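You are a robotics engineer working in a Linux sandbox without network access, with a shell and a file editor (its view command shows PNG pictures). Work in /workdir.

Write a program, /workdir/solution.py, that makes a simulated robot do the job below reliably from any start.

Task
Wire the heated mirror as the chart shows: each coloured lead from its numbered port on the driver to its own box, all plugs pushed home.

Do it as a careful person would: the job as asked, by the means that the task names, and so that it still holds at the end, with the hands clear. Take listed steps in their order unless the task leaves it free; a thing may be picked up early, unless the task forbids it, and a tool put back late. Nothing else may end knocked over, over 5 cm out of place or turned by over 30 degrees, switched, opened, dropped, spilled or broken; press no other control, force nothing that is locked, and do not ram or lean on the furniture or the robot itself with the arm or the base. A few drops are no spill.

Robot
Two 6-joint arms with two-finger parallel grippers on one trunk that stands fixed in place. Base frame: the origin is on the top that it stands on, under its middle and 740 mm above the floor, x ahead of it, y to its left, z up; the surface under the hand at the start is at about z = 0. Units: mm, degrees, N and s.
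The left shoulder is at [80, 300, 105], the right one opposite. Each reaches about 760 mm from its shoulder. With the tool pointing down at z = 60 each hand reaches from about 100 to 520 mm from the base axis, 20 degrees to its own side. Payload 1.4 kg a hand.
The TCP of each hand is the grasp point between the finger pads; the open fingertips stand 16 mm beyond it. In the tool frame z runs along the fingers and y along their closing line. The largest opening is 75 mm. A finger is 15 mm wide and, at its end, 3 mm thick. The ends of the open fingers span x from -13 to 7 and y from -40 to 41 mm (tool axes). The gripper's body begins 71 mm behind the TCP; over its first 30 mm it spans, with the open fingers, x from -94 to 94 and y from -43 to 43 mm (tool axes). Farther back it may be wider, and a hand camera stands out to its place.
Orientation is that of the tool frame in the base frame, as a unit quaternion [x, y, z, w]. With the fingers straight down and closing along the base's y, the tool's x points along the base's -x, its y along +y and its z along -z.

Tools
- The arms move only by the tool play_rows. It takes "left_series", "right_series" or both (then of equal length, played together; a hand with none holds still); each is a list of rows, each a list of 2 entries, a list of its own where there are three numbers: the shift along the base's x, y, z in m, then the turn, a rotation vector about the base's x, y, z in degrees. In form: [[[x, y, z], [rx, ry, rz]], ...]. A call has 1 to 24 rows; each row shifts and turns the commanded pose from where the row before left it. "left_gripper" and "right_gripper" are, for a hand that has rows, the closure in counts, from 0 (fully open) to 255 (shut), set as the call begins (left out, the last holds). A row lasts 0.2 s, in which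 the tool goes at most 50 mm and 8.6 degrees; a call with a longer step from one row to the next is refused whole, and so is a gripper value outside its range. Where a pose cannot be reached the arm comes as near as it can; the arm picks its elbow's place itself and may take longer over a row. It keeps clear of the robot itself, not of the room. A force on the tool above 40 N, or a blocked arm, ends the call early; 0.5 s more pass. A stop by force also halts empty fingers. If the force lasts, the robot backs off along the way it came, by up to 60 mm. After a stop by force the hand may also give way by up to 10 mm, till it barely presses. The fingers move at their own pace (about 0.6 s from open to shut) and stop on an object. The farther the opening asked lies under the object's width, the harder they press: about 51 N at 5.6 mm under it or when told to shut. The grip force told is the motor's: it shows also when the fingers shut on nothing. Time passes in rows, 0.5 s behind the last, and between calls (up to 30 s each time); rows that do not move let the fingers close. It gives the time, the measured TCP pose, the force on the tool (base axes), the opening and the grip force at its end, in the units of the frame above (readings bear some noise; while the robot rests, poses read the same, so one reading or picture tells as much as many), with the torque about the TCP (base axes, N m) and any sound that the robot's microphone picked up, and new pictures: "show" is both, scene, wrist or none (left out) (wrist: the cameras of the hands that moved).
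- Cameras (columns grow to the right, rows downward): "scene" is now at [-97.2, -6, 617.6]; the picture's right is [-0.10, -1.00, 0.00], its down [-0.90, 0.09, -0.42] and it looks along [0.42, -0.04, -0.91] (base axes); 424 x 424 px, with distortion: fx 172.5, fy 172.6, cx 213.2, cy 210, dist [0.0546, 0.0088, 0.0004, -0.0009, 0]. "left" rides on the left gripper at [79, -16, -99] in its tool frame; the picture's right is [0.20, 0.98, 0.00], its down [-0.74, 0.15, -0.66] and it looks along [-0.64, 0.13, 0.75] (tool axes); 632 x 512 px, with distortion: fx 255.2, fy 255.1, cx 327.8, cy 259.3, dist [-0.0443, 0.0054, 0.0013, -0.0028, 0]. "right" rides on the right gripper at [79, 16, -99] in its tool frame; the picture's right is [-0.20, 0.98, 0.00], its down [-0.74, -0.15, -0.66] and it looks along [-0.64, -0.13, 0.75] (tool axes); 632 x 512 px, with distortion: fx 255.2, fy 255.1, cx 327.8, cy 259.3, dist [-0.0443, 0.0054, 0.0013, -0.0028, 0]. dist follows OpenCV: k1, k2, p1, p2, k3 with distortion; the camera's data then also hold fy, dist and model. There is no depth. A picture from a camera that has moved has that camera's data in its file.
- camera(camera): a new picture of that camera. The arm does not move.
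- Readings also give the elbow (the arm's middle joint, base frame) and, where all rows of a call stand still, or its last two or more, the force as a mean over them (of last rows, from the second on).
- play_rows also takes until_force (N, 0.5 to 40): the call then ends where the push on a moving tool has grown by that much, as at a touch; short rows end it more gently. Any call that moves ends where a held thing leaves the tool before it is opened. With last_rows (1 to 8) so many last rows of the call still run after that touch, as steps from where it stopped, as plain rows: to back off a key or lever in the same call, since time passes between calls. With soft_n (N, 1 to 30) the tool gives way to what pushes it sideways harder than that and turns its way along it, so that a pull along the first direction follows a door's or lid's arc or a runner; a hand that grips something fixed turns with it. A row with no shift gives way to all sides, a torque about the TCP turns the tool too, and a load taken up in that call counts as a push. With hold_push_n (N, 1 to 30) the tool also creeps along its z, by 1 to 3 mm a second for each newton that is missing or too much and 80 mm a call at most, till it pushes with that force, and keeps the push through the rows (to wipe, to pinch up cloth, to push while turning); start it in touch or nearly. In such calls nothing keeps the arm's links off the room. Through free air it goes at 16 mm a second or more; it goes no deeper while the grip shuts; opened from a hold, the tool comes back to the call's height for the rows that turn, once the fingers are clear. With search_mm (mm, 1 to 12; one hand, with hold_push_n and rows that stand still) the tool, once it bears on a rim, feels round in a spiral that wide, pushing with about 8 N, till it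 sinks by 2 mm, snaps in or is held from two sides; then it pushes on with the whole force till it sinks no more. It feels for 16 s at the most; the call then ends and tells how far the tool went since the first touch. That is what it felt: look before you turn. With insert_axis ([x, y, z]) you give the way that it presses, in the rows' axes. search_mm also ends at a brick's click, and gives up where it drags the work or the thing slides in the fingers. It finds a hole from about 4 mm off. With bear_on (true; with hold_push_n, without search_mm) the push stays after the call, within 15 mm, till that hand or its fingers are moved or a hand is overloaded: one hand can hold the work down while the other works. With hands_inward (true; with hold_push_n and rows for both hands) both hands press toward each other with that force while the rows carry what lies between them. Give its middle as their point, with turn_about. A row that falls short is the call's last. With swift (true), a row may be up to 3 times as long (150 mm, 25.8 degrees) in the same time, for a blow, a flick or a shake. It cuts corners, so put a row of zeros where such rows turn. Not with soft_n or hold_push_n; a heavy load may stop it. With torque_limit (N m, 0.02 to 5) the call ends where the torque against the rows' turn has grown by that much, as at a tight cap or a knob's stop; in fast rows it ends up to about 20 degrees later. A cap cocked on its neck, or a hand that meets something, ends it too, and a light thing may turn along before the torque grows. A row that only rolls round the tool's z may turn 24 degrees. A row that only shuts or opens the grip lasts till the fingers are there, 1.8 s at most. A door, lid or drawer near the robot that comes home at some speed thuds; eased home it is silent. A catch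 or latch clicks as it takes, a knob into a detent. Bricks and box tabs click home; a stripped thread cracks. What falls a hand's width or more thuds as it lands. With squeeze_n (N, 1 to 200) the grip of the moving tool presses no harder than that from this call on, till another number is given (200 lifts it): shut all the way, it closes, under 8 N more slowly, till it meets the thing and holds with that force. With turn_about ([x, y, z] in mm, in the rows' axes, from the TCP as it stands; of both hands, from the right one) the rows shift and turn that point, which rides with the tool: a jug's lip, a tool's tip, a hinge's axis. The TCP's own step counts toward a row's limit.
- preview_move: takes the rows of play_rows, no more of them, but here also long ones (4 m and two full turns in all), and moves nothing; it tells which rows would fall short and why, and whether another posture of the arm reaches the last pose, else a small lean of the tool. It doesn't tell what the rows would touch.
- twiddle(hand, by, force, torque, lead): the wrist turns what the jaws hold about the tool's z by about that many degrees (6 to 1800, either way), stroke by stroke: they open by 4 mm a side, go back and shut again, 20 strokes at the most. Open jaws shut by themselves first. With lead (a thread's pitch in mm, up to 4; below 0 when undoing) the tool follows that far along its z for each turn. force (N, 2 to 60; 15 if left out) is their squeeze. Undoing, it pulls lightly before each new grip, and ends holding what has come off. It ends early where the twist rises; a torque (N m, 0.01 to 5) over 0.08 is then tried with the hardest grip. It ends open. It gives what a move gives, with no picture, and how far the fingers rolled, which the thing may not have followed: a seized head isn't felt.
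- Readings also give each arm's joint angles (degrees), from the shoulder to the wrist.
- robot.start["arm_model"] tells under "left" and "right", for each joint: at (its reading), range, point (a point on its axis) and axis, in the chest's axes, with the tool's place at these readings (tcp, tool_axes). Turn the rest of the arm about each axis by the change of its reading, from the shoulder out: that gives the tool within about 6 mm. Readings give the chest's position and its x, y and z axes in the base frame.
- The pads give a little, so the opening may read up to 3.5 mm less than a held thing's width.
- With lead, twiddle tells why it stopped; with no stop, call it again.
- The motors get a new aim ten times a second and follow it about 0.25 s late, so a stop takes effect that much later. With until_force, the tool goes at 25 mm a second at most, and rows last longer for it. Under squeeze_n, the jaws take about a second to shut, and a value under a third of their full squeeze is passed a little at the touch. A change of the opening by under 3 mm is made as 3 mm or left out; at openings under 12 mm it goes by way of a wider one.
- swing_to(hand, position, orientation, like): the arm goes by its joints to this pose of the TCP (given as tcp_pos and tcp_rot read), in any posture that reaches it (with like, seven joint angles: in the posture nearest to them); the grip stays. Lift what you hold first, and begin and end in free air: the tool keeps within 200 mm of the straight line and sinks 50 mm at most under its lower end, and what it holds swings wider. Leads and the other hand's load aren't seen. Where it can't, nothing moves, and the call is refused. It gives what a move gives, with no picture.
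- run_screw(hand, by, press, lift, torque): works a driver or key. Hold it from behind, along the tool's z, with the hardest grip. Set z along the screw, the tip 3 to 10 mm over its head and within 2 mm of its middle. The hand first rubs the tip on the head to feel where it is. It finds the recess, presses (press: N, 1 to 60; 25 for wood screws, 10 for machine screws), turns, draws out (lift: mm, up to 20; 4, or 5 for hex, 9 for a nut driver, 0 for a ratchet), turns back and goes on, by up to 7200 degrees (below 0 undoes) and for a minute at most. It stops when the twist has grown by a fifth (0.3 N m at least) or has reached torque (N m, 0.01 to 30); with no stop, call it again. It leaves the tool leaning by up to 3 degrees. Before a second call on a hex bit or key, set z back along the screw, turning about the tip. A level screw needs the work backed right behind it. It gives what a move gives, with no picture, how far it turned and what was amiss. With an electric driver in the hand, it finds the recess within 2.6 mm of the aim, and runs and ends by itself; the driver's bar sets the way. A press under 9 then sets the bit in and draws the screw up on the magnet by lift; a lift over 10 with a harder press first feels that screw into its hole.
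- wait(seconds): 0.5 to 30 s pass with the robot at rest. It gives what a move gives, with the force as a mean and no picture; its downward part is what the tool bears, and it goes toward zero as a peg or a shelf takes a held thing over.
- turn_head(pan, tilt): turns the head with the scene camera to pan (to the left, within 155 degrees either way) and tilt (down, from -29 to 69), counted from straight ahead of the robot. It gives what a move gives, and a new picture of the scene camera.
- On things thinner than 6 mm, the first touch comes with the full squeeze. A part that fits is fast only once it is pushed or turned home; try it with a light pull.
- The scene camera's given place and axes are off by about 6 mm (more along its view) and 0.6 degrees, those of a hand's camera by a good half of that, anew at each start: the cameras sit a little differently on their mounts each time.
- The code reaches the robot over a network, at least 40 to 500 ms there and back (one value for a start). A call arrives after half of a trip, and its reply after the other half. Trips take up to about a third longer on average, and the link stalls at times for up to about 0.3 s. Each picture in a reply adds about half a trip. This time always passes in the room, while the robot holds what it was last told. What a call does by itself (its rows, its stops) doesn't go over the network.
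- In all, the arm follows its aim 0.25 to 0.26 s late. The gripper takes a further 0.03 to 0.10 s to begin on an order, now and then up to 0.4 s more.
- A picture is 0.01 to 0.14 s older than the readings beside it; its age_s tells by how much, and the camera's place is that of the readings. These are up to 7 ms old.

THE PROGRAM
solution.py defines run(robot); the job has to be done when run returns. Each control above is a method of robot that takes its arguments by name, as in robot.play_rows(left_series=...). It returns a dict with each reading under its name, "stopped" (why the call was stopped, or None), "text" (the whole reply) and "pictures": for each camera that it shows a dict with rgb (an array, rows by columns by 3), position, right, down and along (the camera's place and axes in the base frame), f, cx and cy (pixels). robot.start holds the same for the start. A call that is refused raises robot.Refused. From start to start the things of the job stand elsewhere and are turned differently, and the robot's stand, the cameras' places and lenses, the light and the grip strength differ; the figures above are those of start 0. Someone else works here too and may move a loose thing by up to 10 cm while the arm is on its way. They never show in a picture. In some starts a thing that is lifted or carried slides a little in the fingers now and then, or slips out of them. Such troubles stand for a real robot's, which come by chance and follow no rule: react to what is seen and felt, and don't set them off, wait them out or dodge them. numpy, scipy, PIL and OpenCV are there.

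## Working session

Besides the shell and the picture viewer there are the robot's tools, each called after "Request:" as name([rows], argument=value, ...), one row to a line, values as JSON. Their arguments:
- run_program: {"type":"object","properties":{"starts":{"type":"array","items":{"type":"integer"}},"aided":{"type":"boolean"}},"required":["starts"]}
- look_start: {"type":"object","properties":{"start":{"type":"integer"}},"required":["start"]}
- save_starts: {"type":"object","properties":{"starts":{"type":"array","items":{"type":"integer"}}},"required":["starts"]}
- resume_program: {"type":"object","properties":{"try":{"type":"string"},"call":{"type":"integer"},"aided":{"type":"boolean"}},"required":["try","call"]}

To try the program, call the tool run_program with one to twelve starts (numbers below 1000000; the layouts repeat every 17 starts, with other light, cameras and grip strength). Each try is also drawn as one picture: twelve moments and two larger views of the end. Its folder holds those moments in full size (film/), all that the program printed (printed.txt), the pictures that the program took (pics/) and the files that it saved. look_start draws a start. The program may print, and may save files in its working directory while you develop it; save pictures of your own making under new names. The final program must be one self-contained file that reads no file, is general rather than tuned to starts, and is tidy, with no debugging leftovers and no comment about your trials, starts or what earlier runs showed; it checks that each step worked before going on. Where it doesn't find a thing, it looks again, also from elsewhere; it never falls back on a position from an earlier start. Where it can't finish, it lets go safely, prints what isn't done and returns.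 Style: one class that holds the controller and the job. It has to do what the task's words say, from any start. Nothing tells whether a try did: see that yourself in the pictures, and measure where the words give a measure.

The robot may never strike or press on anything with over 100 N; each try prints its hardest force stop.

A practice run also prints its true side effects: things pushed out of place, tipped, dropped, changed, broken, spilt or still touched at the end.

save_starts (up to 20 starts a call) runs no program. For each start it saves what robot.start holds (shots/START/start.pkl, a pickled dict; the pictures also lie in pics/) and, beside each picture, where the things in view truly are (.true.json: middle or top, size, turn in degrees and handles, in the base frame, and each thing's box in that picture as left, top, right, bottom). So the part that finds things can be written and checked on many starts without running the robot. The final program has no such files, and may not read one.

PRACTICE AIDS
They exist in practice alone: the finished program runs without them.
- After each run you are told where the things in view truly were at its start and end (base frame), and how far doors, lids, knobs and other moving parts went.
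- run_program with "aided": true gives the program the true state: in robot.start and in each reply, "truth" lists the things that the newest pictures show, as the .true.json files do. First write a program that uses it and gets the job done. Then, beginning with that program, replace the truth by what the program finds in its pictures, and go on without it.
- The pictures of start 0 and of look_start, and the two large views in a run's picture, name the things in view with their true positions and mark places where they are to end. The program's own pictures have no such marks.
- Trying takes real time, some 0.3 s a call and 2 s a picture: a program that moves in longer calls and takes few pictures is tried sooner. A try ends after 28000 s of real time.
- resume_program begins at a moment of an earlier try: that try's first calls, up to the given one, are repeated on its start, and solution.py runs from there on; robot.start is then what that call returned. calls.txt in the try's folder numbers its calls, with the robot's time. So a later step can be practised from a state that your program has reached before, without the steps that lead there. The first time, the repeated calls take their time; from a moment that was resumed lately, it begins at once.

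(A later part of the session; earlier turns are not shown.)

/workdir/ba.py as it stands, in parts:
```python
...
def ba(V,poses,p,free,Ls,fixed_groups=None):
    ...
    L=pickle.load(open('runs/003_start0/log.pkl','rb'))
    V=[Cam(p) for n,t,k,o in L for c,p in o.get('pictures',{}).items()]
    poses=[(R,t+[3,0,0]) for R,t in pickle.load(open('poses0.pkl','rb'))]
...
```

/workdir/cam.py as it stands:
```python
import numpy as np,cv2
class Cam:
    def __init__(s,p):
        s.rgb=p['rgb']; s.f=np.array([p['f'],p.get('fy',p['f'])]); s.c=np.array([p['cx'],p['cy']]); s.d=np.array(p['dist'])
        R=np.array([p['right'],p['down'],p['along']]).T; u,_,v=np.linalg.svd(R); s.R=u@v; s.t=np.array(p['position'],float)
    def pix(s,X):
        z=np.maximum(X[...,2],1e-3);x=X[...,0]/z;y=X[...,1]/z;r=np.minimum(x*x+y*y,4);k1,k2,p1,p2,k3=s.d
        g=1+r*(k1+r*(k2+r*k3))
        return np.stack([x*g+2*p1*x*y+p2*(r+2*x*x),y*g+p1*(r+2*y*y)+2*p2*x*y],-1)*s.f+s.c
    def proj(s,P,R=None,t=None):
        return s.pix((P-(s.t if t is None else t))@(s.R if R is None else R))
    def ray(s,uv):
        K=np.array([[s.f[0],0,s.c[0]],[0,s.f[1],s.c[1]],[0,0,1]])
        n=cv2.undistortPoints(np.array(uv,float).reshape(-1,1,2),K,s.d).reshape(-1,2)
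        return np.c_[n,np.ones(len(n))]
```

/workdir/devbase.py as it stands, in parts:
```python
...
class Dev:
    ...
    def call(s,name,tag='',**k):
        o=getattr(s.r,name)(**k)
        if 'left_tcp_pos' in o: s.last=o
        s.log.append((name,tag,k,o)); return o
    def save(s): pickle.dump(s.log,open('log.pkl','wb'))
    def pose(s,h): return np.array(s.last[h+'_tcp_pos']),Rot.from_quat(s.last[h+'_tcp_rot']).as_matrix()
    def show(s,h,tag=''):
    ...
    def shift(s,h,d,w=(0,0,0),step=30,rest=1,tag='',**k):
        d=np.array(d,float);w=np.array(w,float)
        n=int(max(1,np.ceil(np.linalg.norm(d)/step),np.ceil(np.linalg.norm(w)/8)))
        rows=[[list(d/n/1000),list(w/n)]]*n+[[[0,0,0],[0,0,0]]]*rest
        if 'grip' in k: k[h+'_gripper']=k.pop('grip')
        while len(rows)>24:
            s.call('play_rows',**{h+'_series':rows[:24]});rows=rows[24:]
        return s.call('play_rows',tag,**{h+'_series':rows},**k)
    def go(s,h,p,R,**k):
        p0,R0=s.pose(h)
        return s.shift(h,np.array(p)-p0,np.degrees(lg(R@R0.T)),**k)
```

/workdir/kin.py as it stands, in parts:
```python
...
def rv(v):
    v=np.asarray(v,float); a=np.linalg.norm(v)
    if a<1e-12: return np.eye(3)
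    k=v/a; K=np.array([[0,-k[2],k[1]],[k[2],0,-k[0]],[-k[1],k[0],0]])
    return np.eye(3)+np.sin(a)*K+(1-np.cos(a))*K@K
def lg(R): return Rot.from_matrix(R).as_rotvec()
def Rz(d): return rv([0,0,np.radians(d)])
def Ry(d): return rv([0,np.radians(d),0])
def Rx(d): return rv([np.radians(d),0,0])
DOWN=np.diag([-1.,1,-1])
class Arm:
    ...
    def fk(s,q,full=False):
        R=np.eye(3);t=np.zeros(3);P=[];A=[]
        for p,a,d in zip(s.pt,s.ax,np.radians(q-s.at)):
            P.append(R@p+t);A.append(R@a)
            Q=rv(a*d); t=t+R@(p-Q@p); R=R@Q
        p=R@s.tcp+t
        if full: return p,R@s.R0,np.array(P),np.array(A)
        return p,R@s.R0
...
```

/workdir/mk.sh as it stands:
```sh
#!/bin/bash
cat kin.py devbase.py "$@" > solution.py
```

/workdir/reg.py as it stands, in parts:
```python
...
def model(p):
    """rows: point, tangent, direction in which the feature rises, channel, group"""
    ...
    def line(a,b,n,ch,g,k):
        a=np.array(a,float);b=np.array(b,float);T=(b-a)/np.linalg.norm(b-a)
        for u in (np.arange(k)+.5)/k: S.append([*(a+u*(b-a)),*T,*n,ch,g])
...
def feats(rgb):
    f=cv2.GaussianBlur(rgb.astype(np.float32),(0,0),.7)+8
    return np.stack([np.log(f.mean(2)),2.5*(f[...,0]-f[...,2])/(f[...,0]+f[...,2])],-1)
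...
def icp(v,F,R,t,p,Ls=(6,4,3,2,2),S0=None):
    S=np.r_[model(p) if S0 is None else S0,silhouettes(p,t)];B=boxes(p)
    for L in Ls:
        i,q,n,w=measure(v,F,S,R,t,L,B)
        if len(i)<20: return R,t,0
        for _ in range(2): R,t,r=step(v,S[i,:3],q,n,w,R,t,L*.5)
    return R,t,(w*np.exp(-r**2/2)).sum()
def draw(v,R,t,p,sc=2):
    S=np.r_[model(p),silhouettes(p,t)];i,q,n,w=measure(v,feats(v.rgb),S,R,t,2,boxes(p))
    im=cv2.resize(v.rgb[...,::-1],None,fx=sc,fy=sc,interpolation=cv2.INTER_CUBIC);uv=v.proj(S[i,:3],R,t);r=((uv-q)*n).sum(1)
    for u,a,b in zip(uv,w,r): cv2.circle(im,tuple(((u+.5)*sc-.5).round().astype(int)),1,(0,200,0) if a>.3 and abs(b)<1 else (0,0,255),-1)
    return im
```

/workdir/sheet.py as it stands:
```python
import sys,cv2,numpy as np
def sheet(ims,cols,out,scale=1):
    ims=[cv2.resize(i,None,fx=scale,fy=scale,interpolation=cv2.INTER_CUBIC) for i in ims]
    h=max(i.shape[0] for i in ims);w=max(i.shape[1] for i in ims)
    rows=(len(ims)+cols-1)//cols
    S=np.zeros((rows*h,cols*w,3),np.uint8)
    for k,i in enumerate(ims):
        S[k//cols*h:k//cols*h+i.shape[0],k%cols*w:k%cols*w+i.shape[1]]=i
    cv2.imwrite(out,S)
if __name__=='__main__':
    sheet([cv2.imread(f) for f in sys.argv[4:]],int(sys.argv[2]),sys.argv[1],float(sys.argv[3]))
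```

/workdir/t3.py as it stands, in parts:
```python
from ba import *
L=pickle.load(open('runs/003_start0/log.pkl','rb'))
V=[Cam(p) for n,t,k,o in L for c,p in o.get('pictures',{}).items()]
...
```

View /workdir/v/a.png

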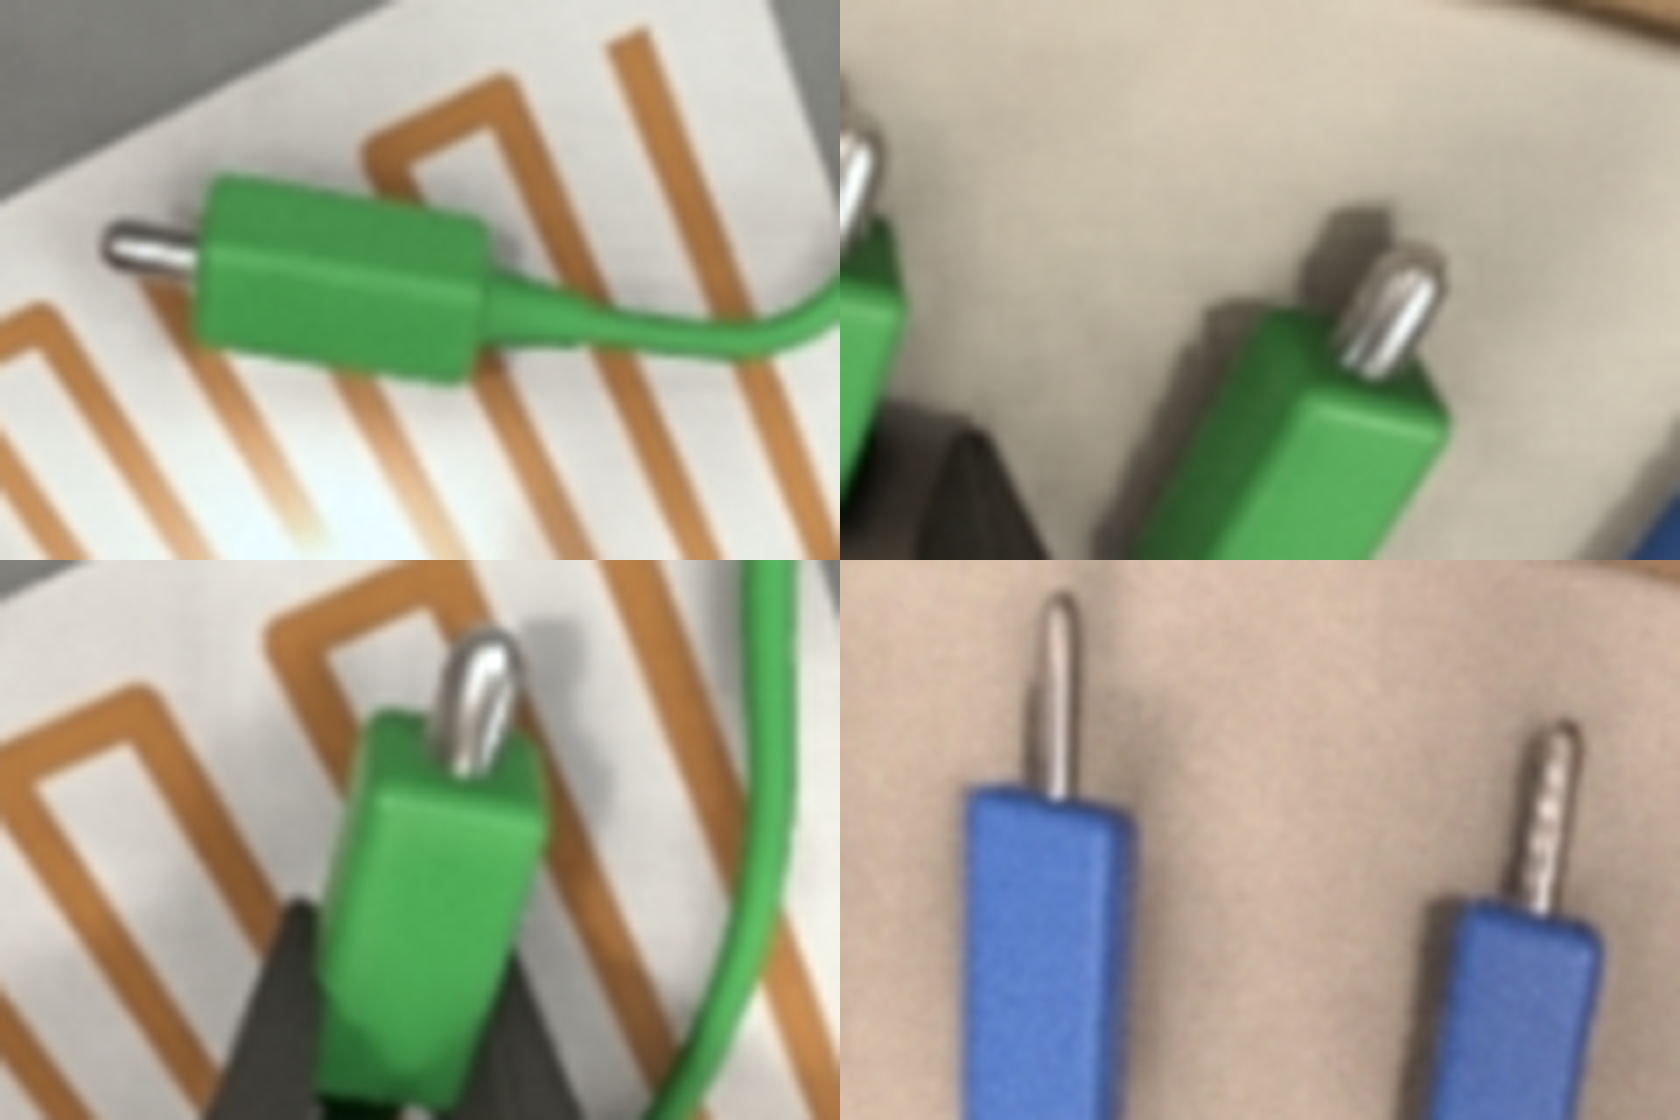

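```bash
cd /workdir
python3 - <<'E'
import pickle,numpy as np,cv2
from kin import *;from cam import *
from sheet import sheet
from scipy.spatial.transform import Rotation as Rot
ims=[]
for s,h in [(6,'left'),(0,'right'),(9,'right')]:
    d=pickle.load(open(f'shots/{s}/start.pkl','rb'));v=Cam(d['pictures'][h])
    p=np.array(d[h+'_tcp_pos']);R=Rot.from_quat(d[h+'_tcp_rot']).as_matrix()
    print(R.T@(v.t-p),(R.T@v.R).T.round(4))
    y=37.5 if h=='left' else -37.5
    xs=np.arange(40,-80,-.2);zs=np.arange(-80,30,.2);X,Z=np.meshgrid(xs,zs)
    uv=v.proj(np.stack([X,0*X+y,Z],-1)@R.T+p).astype(np.float32)
    im=cv2.remap((255*(v.rgb[...,::-1]/255.)**.5).astype(np.uint8),uv[...,0],uv[...,1],cv2.INTER_CUBIC)
    for x in range(-70,40,10): cv2.line(im,(int((40-x)*5),0),(int((40-x)*5),549),(255,0,0),1);cv2.putText(im,str(x),(int((40-x)*5),12),0,.4,(255,0,255),1)
    for z in range(-70,30,10): cv2.line(im,(0,int((z+80)*5)),(599,int((z+80)*5)),(255,0,0),1);cv2.putText(im,str(z),(0,int((z+80)*5)),0,.4,(255,0,255),1)
    ims.append(im)
for s,h in [(6,'left'),(0,'right'),(9,'right')]:
    a=cv2.imread(f'shots/{s}/pics/000_{h}.png');a=(255*(a/255.)**.6).astype(np.uint8)
    ims.append(cv2.resize(a[195:305,230:430],None,fx=3,fy=3,interpolation=cv2.INTER_CUBIC))
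sheet(ims,3,'v/a.png')
E
```

```text
[ 78.6315286  -15.94448435 -99.62803887] [[ 0.2036  0.979  -0.0016]
 [-0.7385  0.1526 -0.6568]
 [-0.6428  0.1349  0.7541]]
[ 78.50066959  15.09933041 -99.92319598] [[-0.2021  0.9794 -0.001 ]
 [-0.7393 -0.1533 -0.6557]
 [-0.6423 -0.1318  0.755 ]]
[  80.4753227    15.85093903 -100.23811734] [[-2.026e-01  9.793e-01  1.000e-04]
 [-7.385e-01 -1.527e-01 -6.567e-01]
 [-6.431e-01 -1.331e-01  7.541e-01]]
```

View /workdir/v/a.png

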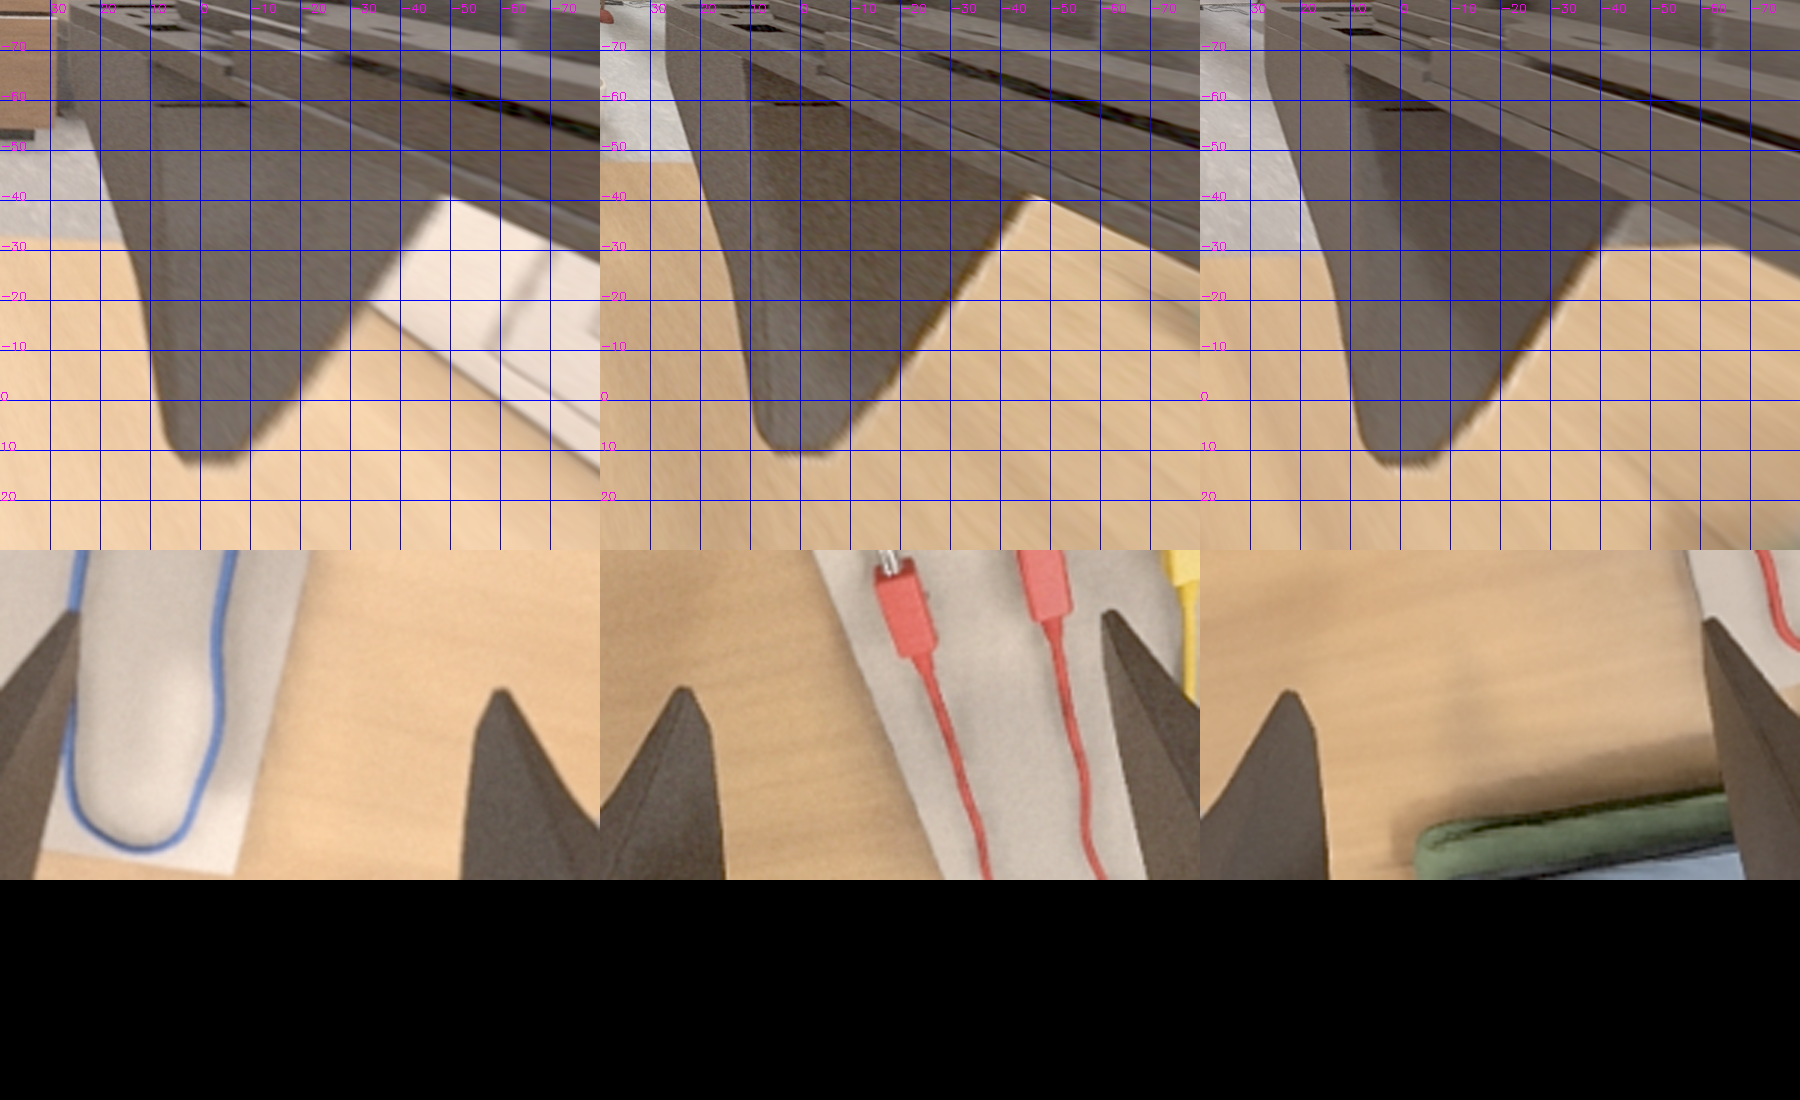

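```bash
cd /workdir
cat > e3.py <<'E'
def run(robot):
    s=Dev(robot)
    M=[t for t in robot.start['truth'] if t['name']=='heated mirror'][0]
    c=np.array(M['centre'],float);c[2]=0;Q=Rz(M['yaw']+90)
    h='right'
    R=Q@Ry(-20)@DOWN
    s.go(h,c+Q@[10,-63,100],R,grip=215)
    s.go(h,c+Q@[10,-63,42],R,show='wrist',tag='v')
    for ax in range(3):
        for d in [1.5]*4+[-1.5]*4:
            s.shift(h,Q@np.eye(3)[ax]*d,rest=0,show='wrist',tag=f'{ax} {d}')
    for d in [4]*4+[-4]*4:
        s.shift(h,Q@[d,0,0],rest=0,show='wrist',tag=f'0 {d}')
    s.call('wait','wait',seconds=3);s.call('camera','cam',camera=h)
    s.save()
E
./mk.sh e3.py
```

```text
(no output)
```

Request:
run_program(starts=[12], aided=true)

```text
start 12: the program ran to its end; ended at 37 s after 36 calls; force stops 0; side effects: none; picture: runs/005_start12/film.png
truly, at the start (base frame, mm): yellow lead middle [366.0, -359.0, 11.0]; yellow plug middle [258.0, -301.0, 15.0], turned -108.0 degrees; yellow plug middle [245.0, -341.0, 15.0], turned -108.0 degrees; blue lead middle [386.0, 442.0, 11.0]; blue plug middle [275.0, 499.0, 15.0], turned -107.0 degrees; blue plug middle [262.0, 459.0, 15.0], turned -107.0 degrees; red lead middle [340.0, -439.0, 11.0]; red plug middle [232.0, -381.0, 15.0], turned -108.0 degrees; green lead middle [361.0, 362.0, 11.0]; green plug middle [252.0, 418.0, 15.0], turned -107.0 degrees; green plug middle [239.0, 378.0, 15.0], turned -107.0 degrees; lead board middle [344.0, 411.0, 4.0], turned -107.0 degrees; cable board middle [325.0, -390.0, 4.0], turned -108.0 degrees; folded blue t-shirt middle [618.0, -397.0, 31.0], turned 1.0 degrees; folded green t-shirt middle [615.0, -399.0, 10.0], turned -1.0 degrees; heated mirror middle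 [290.0, 9.0, 27.0], turned -83.0 degrees
truly, at the end (base frame, mm): yellow lead middle [366.0, -359.0, 11.0]; yellow plug middle [258.0, -301.0, 15.0], turned -108.0 degrees; yellow plug middle [245.0, -341.0, 15.0], turned -108.0 degrees; blue lead middle [386.0, 442.0, 11.0]; blue plug middle [275.0, 499.0, 15.0], turned -107.0 degrees; blue plug middle [262.0, 459.0, 15.0], turned -107.0 degrees; red lead middle [340.0, -439.0, 11.0]; red plug middle [232.0, -381.0, 15.0], turned -108.0 degrees; green lead middle [361.0, 362.0, 11.0]; green plug middle [252.0, 418.0, 15.0], turned -107.0 degrees; green plug middle [239.0, 378.0, 15.0], turned -107.0 degrees; heated mirror middle [290.0, 9.0, 27.0], turned -83.0 degrees; lead board middle [344.0, 411.0, 4.0], turned -107.0 degrees; small red t-shirt middle [612.0, 10.0, 22.0], its own corners (two of the hem, then the upper outer ends) [[561.0, -13.0, 3.0], [616.0, 16.0, 2.0], [644.0, -52.0, 1.0], [568.0, 125.0, 2.0]], the middle of its top edge [657.0, 45.0, 2.0], 22% lying open; cable board middle [325.0, -390.0, 4.0], turned -108.0 degrees; wiring chart middle [627.0, 354.0, 133.0], turned -89.0 degrees
```

```bash
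cd /workdir; cat > t4.py <<'E'
import pickle,time
from reg import *
from sheet import sheet
from scipy.spatial.transform import Rotation as Rot
np.set_printoptions(precision=1,suppress=True,linewidth=170,formatter={'float':lambda x:'%5.1f'%x})
p=pickle.load(open('ba1.pkl','rb'))[0];S0=model(p)
L=pickle.load(open('runs/005_start12/log.pkl','rb'))
c=np.array([290,9,0.]);Q=Rz(7);h='right';prev=None;cmd=np.zeros(3);VV=[];PP=[]
for n,tag,k,o in L:
    if not o.get('pictures'):continue
    v=Cam(o['pictures'][h]);F=feats(v.rgb);R0=Q.T@v.R;t0=Q.T@(v.t-c)
    if prev is None:
        best=(0,0,-1)
        for dx in np.arange(-18,19,6):
            for dy in (-16,-8,0,8,16):
                r=icp(v,F,R0,t0+[dx,dy,0],p,(8,6,4,3,2),S0)
                if r[2]>best[2]:best=r
        R,t,s=best
    else: R,t=prev[0]@R0,t0+prev[1]
    R,t,s=icp(v,F,R,t,p,(6,4,3,2,2,2),S0);prev=(R@R0.T,t-t0)
    if 'right_tcp_pos' in o: tp=np.array(o['right_tcp_pos'])
    loc=v.R.T@(tp-v.t);true=t+R@loc;read=Q.T@(tp-c)
    if tag[0] in '012': cmd[int(tag[0])]+=float(tag[2:])
    if tag=='v': r0=read;tr0=true;print(read,true)
    print('%-7s'%tag,'cmd',cmd,'read',read-r0,'true',true-tr0,'rot',np.degrees(lg(R@R0.T)),round(s),np.array(o.get('right_force',[0,0,0.])))
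    VV.append(v);PP.append((R,t))
pickle.dump((VV[::4],PP[::4]),open('views12.pkl','wb'))
cv2.imwrite('v/a.png',draw(v,R,t,p,2))
E
python3 t4.py
```

```text
[ 11.1 -60.4  43.8] [  7.5 -54.9  42.1]
v       cmd [  0.0   0.0   0.0] read [  0.0   0.0   0.0] true [  0.0   0.0   0.0] rot [  2.6  -0.8  -3.8] 268 [  1.1   0.6   0.7]
0 1.5   cmd [  1.5   0.0   0.0] read [  0.3  -0.4  -0.9] true [ -0.2  -0.2  -0.7] rot [  2.5  -0.8  -3.8] 269 [ -1.7  -0.6   1.1]
0 1.5   cmd [  3.0   0.0   0.0] read [  1.2  -1.3  -1.7] true [  0.2  -0.2  -1.8] rot [  2.5  -0.8  -3.7] 266 [ -1.5   0.4  -0.2]
0 1.5   cmd [  4.5   0.0   0.0] read [  2.2  -2.1  -2.4] true [  1.3  -1.4  -2.6] rot [  2.6  -0.9  -3.6] 258 [ -1.2  -0.2  -0.8]
0 1.5   cmd [  6.0   0.0   0.0] read [  5.3  -1.6  -1.1] true [  4.7  -0.8  -1.3] rot [  2.5  -0.9  -3.7] 256 [ -1.9  -1.6  -0.4]
0 -1.5  cmd [  4.5   0.0   0.0] read [  4.5  -0.6  -1.0] true [  4.5  -0.5  -1.1] rot [  2.5  -0.8  -3.8] 254 [  4.1   4.4   0.2]
0 -1.5  cmd [  3.0   0.0   0.0] read [  4.5  -1.8  -1.7] true [  4.0  -1.3  -1.9] rot [  2.5  -0.9  -3.7] 257 [  1.0   1.2   0.0]
0 -1.5  cmd [  1.5   0.0   0.0] read [  2.5  -2.3  -3.6] true [  2.6  -2.2  -3.7] rot [  2.5  -0.9  -3.8] 254 [  0.5   1.6   0.9]
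0 -1.5  cmd [  0.0   0.0   0.0] read [  1.6  -2.1  -2.9] true [  2.1  -2.6  -3.0] rot [  2.5  -0.9  -3.9] 255 [  2.0   1.3   0.1]
1 1.5   cmd [  0.0   1.5   0.0] read [  1.1  -0.8  -3.0] true [  1.4  -1.4  -3.1] rot [  2.5  -0.8  -3.9] 259 [  1.3   1.1  -0.1]
1 1.5   cmd [  0.0   3.0   0.0] read [  0.4   0.1  -3.2] true [  0.4  -0.6  -3.4] rot [  2.6  -0.9  -3.9] 264 [ -3.8  -4.1  -1.7]
1 1.5   cmd [  0.0   4.5   0.0] read [  0.9   1.9  -1.9] true [  0.9   1.4  -1.8] rot [  2.6  -0.9  -3.9] 270 [ -0.6  -2.0  -1.5]
1 1.5   cmd [  0.0   6.0   0.0] read [  0.7   3.7  -1.5] true [  0.9   3.3  -1.6] rot [  2.6  -0.8  -3.9] 271 [  0.0  -1.6  -1.1]
1 -1.5  cmd [  0.0   4.5   0.0] read [  1.1   3.2  -1.4] true [  0.9   3.3  -1.5] rot [  2.6  -0.8  -3.8] 269 [ -0.5  -1.3   0.1]
1 -1.5  cmd [  0.0   3.0   0.0] read [  1.4   2.7  -1.4] true [  0.7   3.5  -1.4] rot [  2.5  -0.8  -3.7] 269 [  0.4   0.9  -0.2]
1 -1.5  cmd [  0.0   1.5   0.0] read [  0.5   1.4  -3.0] true [ -0.2   2.2  -3.2] rot [  2.5  -0.8  -3.7] 274 [  1.2   1.6   0.7]
1 -1.5  cmd [  0.0   0.0   0.0] read [  0.2  -1.2  -3.2] true [ -0.8   0.4  -3.6] rot [  2.5  -0.9  -3.7] 269 [  3.6   7.9   1.6]
2 1.5   cmd [  0.0   0.0   1.5] read [ -0.1  -1.6  -2.7] true [ -0.9  -0.5  -3.0] rot [  2.5  -0.9  -3.7] 267 [ -0.2   1.4  -0.4]
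2 1.5   cmd [  0.0   0.0   3.0] read [ -0.5  -2.2  -1.7] true [ -1.1  -1.5  -1.7] rot [  2.5  -0.9  -3.7] 265 [ -0.1  -0.3  -1.3]
2 1.5   cmd [  0.0   0.0   4.5] read [  0.2  -1.7  -0.6] true [ -0.4  -0.8  -1.0] rot [  2.5  -0.9  -3.7] 265 [ -0.4   0.0  -1.3]
2 1.5   cmd [  0.0   0.0   6.0] read [  0.5  -1.8   1.9] true [ -0.2  -0.8   1.6] rot [  2.5  -0.9  -3.7] 268 [ -3.5  -4.7  -2.6]
2 -1.5  cmd [  0.0   0.0   4.5] read [  0.5  -1.6   1.8] true [ -0.1  -0.6   1.7] rot [  2.5  -0.9  -3.7] 269 [  0.1   0.5   1.0]
2 -1.5  cmd [  0.0   0.0   3.0] read [  0.2  -1.5   0.9] true [ -0.6  -0.7   1.0] rot [  2.5  -0.9  -3.7] 267 [ -1.0   0.3  -1.2]
2 -1.5  cmd [  0.0   0.0   1.5] read [  0.1  -1.5  -0.2] true [ -0.6  -0.7  -0.0] rot [  2.5  -0.8  -3.7] 268 [  0.4   2.0   1.5]
2 -1.5  cmd [  0.0   0.0   0.0] read [  1.3  -1.6  -0.1] true [  0.9  -1.0  -0.1] rot [  2.5  -0.8  -3.7] 265 [  1.9   1.5   1.6]
0 4     cmd [  4.0   0.0   0.0] read [  2.5  -3.5  -2.6] true [  1.8  -2.9  -2.6] rot [  2.5  -0.9  -3.7] 254 [ -2.0  -1.9   0.0]
0 4     cmd [  8.0   0.0   0.0] read [  6.6  -3.6  -2.8] true [  6.2  -2.8  -2.9] rot [  2.5  -0.9  -3.7] 246 [ -1.9  -0.9  -0.9]
0 4     cmd [ 12.0   0.0   0.0] read [ 12.5  -3.3  -1.9] true [ 11.8  -2.6  -1.9] rot [  2.5  -1.0  -3.7] 232 [ -5.2  -4.3  -1.9]
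0 4     cmd [ 16.0   0.0   0.0] read [ 16.4  -2.9  -2.5] true [ 15.7  -2.4  -2.7] rot [  2.5  -1.0  -3.7] 225 [ -1.1  -1.0   0.1]
0 -4    cmd [ 12.0   0.0   0.0] read [ 14.4  -2.6  -3.2] true [ 14.9  -3.5  -3.6] rot [  2.5  -0.9  -3.9] 223 [  3.0   2.6  -0.4]
0 -4    cmd [  8.0   0.0   0.0] read [  9.9  -3.5  -3.5] true [ 10.7  -4.4  -4.1] rot [  2.5  -0.9  -3.9] 234 [  2.6   2.5   1.0]
0 -4    cmd [  4.0   0.0   0.0] read [  5.5  -2.4  -2.8] true [  5.9  -2.7  -3.0] rot [  2.5  -0.9  -3.9] 246 [  1.2   2.3  -0.4]
0 -4    cmd [  0.0   0.0   0.0] read [  0.9  -2.2  -3.0] true [  1.2  -2.8  -3.4] rot [  2.6  -0.9  -3.9] 257 [  1.8   0.7  -0.6]
cam     cmd [  0.0   0.0   0.0] read [  0.9  -2.2  -3.0] true [  1.1  -2.8  -3.2] rot [  2.5  -0.9  -3.9] 257 [  0.0   0.0   0.0]
```

View /workdir/v/a.png

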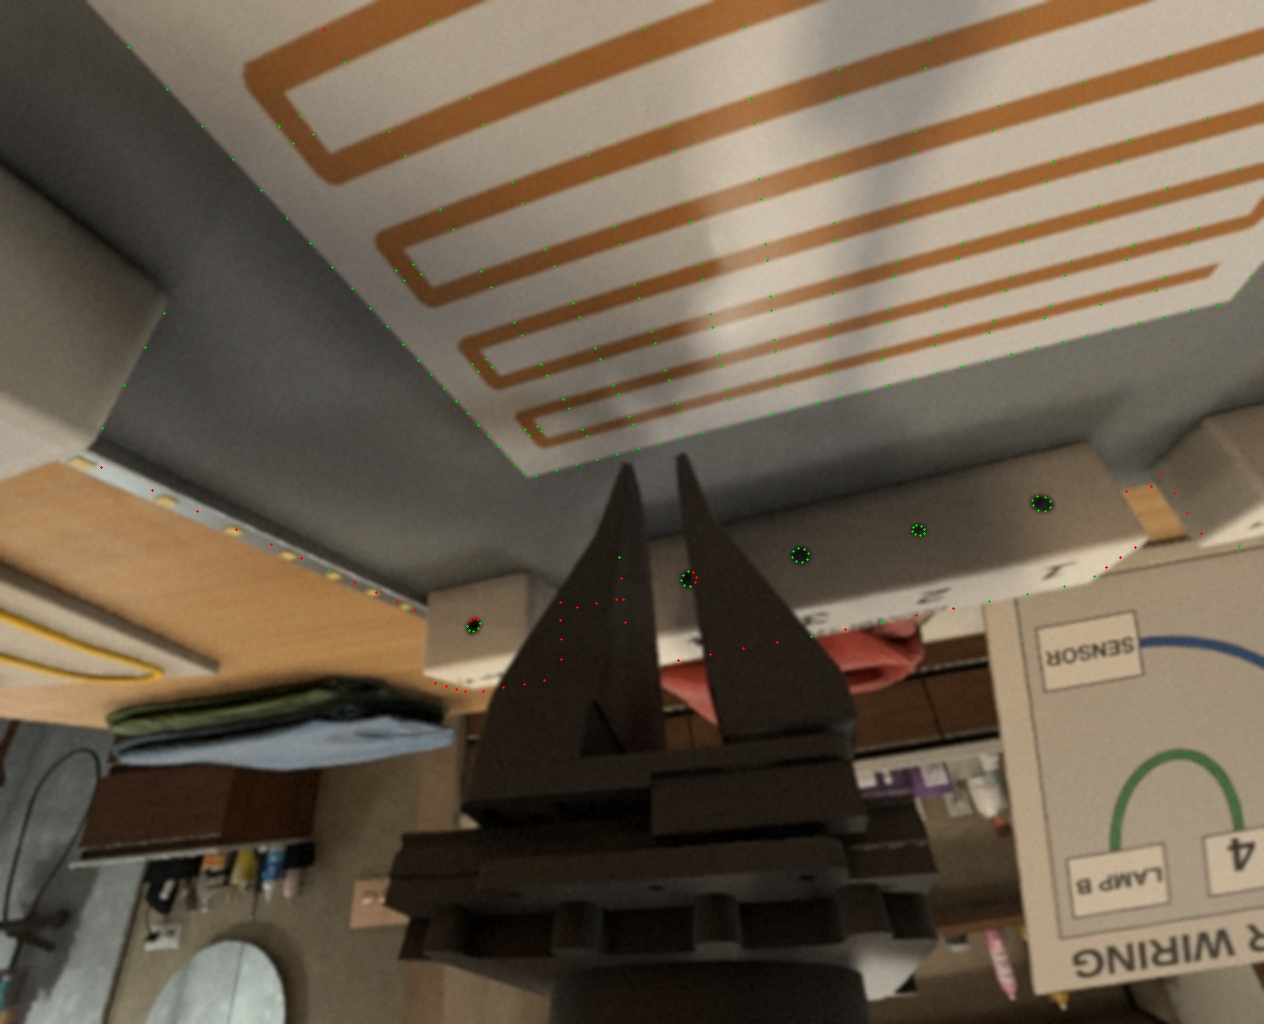

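```bash
cd /workdir
cat > t5.py <<'E'
import pickle,json,numpy as np,cv2
from cam import Cam
from kin import *
from sheet import sheet
np.set_printoptions(precision=2,suppress=True,linewidth=170)
W=np.full((900,900,3),255,np.uint8)
def put(px,col):
    l=np.log(px.astype(float)+4);a=l[:,0]-l[:,1];b=l[:,2]-l[:,1]
    for x,y in zip(a,b): cv2.circle(W,(int(400+x*280),int(350-y*280)),1,col,-1)
for g in np.arange(-1.5,1.6,.5):
    cv2.line(W,(int(400+g*280),0),(int(400+g*280),899),(200,200,200));cv2.line(W,(0,int(350-g*280)),(899,int(350-g*280)),(200,200,200))
    cv2.putText(W,str(g),(int(400+g*280),12),0,.4,0);cv2.putText(W,str(g),(0,int(350-g*280)),0,.4,0)
rng=np.random.default_rng(0)
for s in range(17):
    d=pickle.load(open(f'shots/{s}/start.pkl','rb'))
    for c in('left','right'):
        v=Cam(d['pictures'][c]);T=json.load(open(f'shots/{s}/pics/000_{c}.true.json'))['things']
        f=cv2.GaussianBlur(v.rgb,(0,0),.7)
        for t in T:
            if 'box' in t and 'board' in t['name']:
                g=rng.uniform(-1,1,(6000,2))*[70,115];P=np.c_[g,0*g[:,0]+8]@Rz(t['yaw']).T+[*t['centre'][:2],0]
                uv=v.proj(P).round().astype(int);ok=(uv[:,0]>0)&(uv[:,0]<632)&(uv[:,1]>0)&(uv[:,1]<215);uv=uv[ok]
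                if len(uv)>100:
                    px=f[uv[:,1],uv[:,0]];put(px,(0,0,0) if 'lead' in t['name'] else (0,0,200));print(s,c,np.median(px,0),end='; ')
                    P=np.c_[g[:300]*[.1,1]+[125*np.sign(t['centre'][1]),0],0*g[:300,0]]@Rz(t['yaw']).T+[*t['centre'][:2],0]
                    uv=v.proj(P).round().astype(int);ok=(uv[:,0]>0)&(uv[:,0]<632)&(uv[:,1]>0)&(uv[:,1]<215);uv=uv[ok];put(f[uv[:,1],uv[:,0]],(255,0,0))
L=pickle.load(open('runs/003_start0/log.pkl','rb'))
for n,t,k,o in L[:1]+L[9:10]:
    for p in o['pictures'].values(): put(cv2.GaussianBlur(p['rgb'],(0,0),.7)[:70,200:380].reshape(-1,3)[::7],(0,180,0))
cv2.imwrite('v/a.png',W)
E
python3 t5.py
```

```text
0 left [219. 208. 188.]; 0 right [178. 151. 122.]; 1 left [185. 163. 140.]; 2 left [160. 147. 129.]; 2 right [155. 130. 101.]; 3 left [145. 134. 116.]; 3 right [192. 173. 148.]; 4 right [161. 147. 125.]; 5 left [175. 155. 133.]; 6 left [184. 163. 146.]; 6 right [195. 169. 146.]; 7 left [171. 162. 145.]; 7 right [180. 165. 144.]; 8 left [228. 212. 188.]; 9 right [193. 168. 146.]; 10 left [204. 178. 160.]; 10 right [170. 148. 122.]; 11 left [173. 161. 150.]; 12 left [150. 140. 113.]; 12 right [165. 145. 114.]; 13 left [153. 145. 131.]; 13 right [155. 134. 114.]; 14 left [159. 139. 119.]; 15 left [163. 151. 129.]; 15 right [162. 137. 109.]; 16 right [171. 158. 147.]; 
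```

View /workdir/v/a.png

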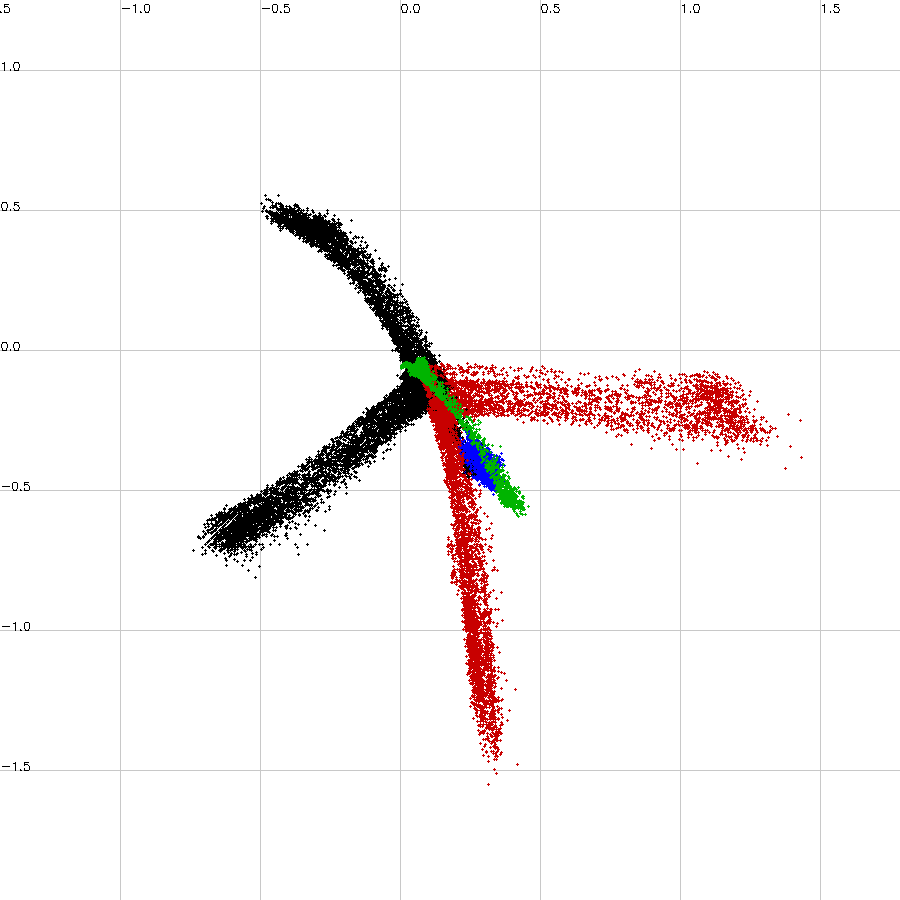

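```bash
cd /workdir
cat > t6.py <<'E'
import pickle,json,numpy as np
from kin import *
np.set_printoptions(precision=0,suppress=True,linewidth=170)
def ik(side,p,R):
    W=p-R@[44,0,166.2];d=W-[60,300*side,105];h=np.arctan2(d[1],d[0]);L=rv([0,0,-h])@R
    de=-np.arcsin(L[1,2]);th=np.arctan2(-L[2,2],L[0,2])
    K=rv([0,0,de])@rv([0,-th,0])@L;roll=np.arctan2(-K[2,1],K[1,1])
    x=np.hypot(d[0],d[1])-20-74*np.cos(th);z=d[2]+74*np.sin(th);D=np.hypot(x,z);a,b=264,252.2
    if D>=a+b: return np.zeros(6),-(D-a-b)/3-10
    q2=np.arctan2(x,z)-np.arccos((a*a+D*D-b*b)/(2*a*D));q3=np.pi-np.arccos((a*a+b*b-D*D)/(2*a*b))+np.radians(13.76)
    q=np.degrees([-side*h,q2,q3,th-q2-q3+np.pi/2,de+np.pi/2,side*roll])
    lo=np.array([-148,-88,35,-88,2,-118]);hi=np.array([173,118,175,88,178,118])
    return q,min((q-lo).min(),(hi-q).min())
if __name__=='__main__':
    d=pickle.load(open('shots/0/start.pkl','rb'))
    for h,s in(('left',1),('right',-1)):
        a=Arm(d,h);q=np.array([20,10,100,50,80,40.]);print(ik(s,*a.fk(q)))
    MM={2:(300,92,-87),4:(300,118,-92),6:(245,5,-95),16:(310,130,-92)}
    SO=[(78,63,0),(78,21,0),(78,-21,0),(78,-63,0),(80,155,0),(80,-155,0),(-85,130,90),(-85,-130,-90)]
    for s in range(17):
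        T=[t for c in('scene','left','right') for t in json.load(open(f'shots/{s}/pics/000_{c}.true.json'))['things'] if t['name']=='heated mirror']
        x,y,yaw=(*T[0]['centre'][:2],T[0]['yaw']) if T else MM[s]
        Q=Rz(yaw+90);out=''
        for sx,sy,ph in SO:
            for side in(1,-1):
                best=None
                for lean in(0,10,-10,20,-20,30,-30):
                    P=Q@Rz(ph);R=P@Rx(lean)@Ry(-20)@DOWN
                    m=min(ik(side,np.array([x,y,0])+Q@[sx,sy,42]-P@[k,0,0],R)[1] for k in(15,45))
                    if m>6 and best is None:best=lean
                out+='%3s'%('.' if best is None else best)+' '
            out+='|'
        print('%2d'%s,'%4d %4d %4d'%(x,y,yaw+90),out)
E
python3 t6.py
```

```text
(array([ 20.,  10., 100.,  50., 100.,  40.]), np.float64(38.04809321336248))
(array([ 20.,  10., 100.,  50.,  80.,  40.]), np.float64(38.01484501306045))
 0  288  -26  -11   0   0 |  0   0 |  0   0 |  0   0 |  0  10 |-20   0 |  .   0 |  0   . |
 1  294 -132    1   0   0 |  0   0 |-10   0 |-20   0 |  0   0 |  .   0 |  .   0 |  .   . |
 2  300   92    3   0  10 |  0  10 |  0   0 |  0   0 |  0   . |  0   0 |  .   0 |  0   . |
 3  305 -188   11 -10   0 |-20   0 |-20   0 |-30   0 |  0   0 |  .   0 |  .   0 |  .   0 |
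 4  300  118   -2   0  20 |  0  10 |  0   0 |  0   0 |  0   . |  0   0 |  . -30 |  0   . |
 5  300 -220  -11 -20   0 |-30   0 |  .   0 |  .   0 |  0   0 |  .   0 |  .   0 |  . -10 |
 6  245    5   -5   0   0 |  0   0 |  0   0 |  0   0 |  0  10 |-10   0 |  .   0 |  0   . |
 7  318 -148  -12   0   0 |-10   0 |-20   0 |-30   0 |  0   0 |  .   0 |  .   0 | 20   . |
 8  321 -173    4 -10   0 |-20   0 |-30   0 |-30   0 |  0   0 |  .   0 |  .   0 |  .   0 |
 9  303  167    3   0  30 |  0  20 |  0  10 |  0   0 |  0   . |  0   0 | 20   . |  0   . |
10  233   -2    5   0   0 |  0   0 |  0   0 |  0   0 |  0  10 |-10   0 |  .   0 |  0   . |
11  319 -152    4   0   0 |-10   0 |-20   0 |-30   0 |  0   0 |  .   0 |  .   0 |  .   0 |
12  290    9    7   0   0 |  0   0 |  0   0 |  0   0 |  0  10 |-10   0 |  .   0 |  0   . |
13  279   69   -3   0  10 |  0   0 |  0   0 |  0   0 |  0  30 |  0   0 |  .   0 |  0   . |
14  317 -199    3 -10   0 |-20   0 |-30   0 |  .   0 |  0   0 |  .   0 |  .   0 |  .   0 |
15  281   29    1   0   0 |  0   0 |  0   0 |  0   0 |  0  20 |-10   0 |  .   0 |  0   . |
16  310  130   -2   0  20 |  0  10 |  0  10 |  0   0 |  0   . |  0   0 | 20   . |  0   . |
```

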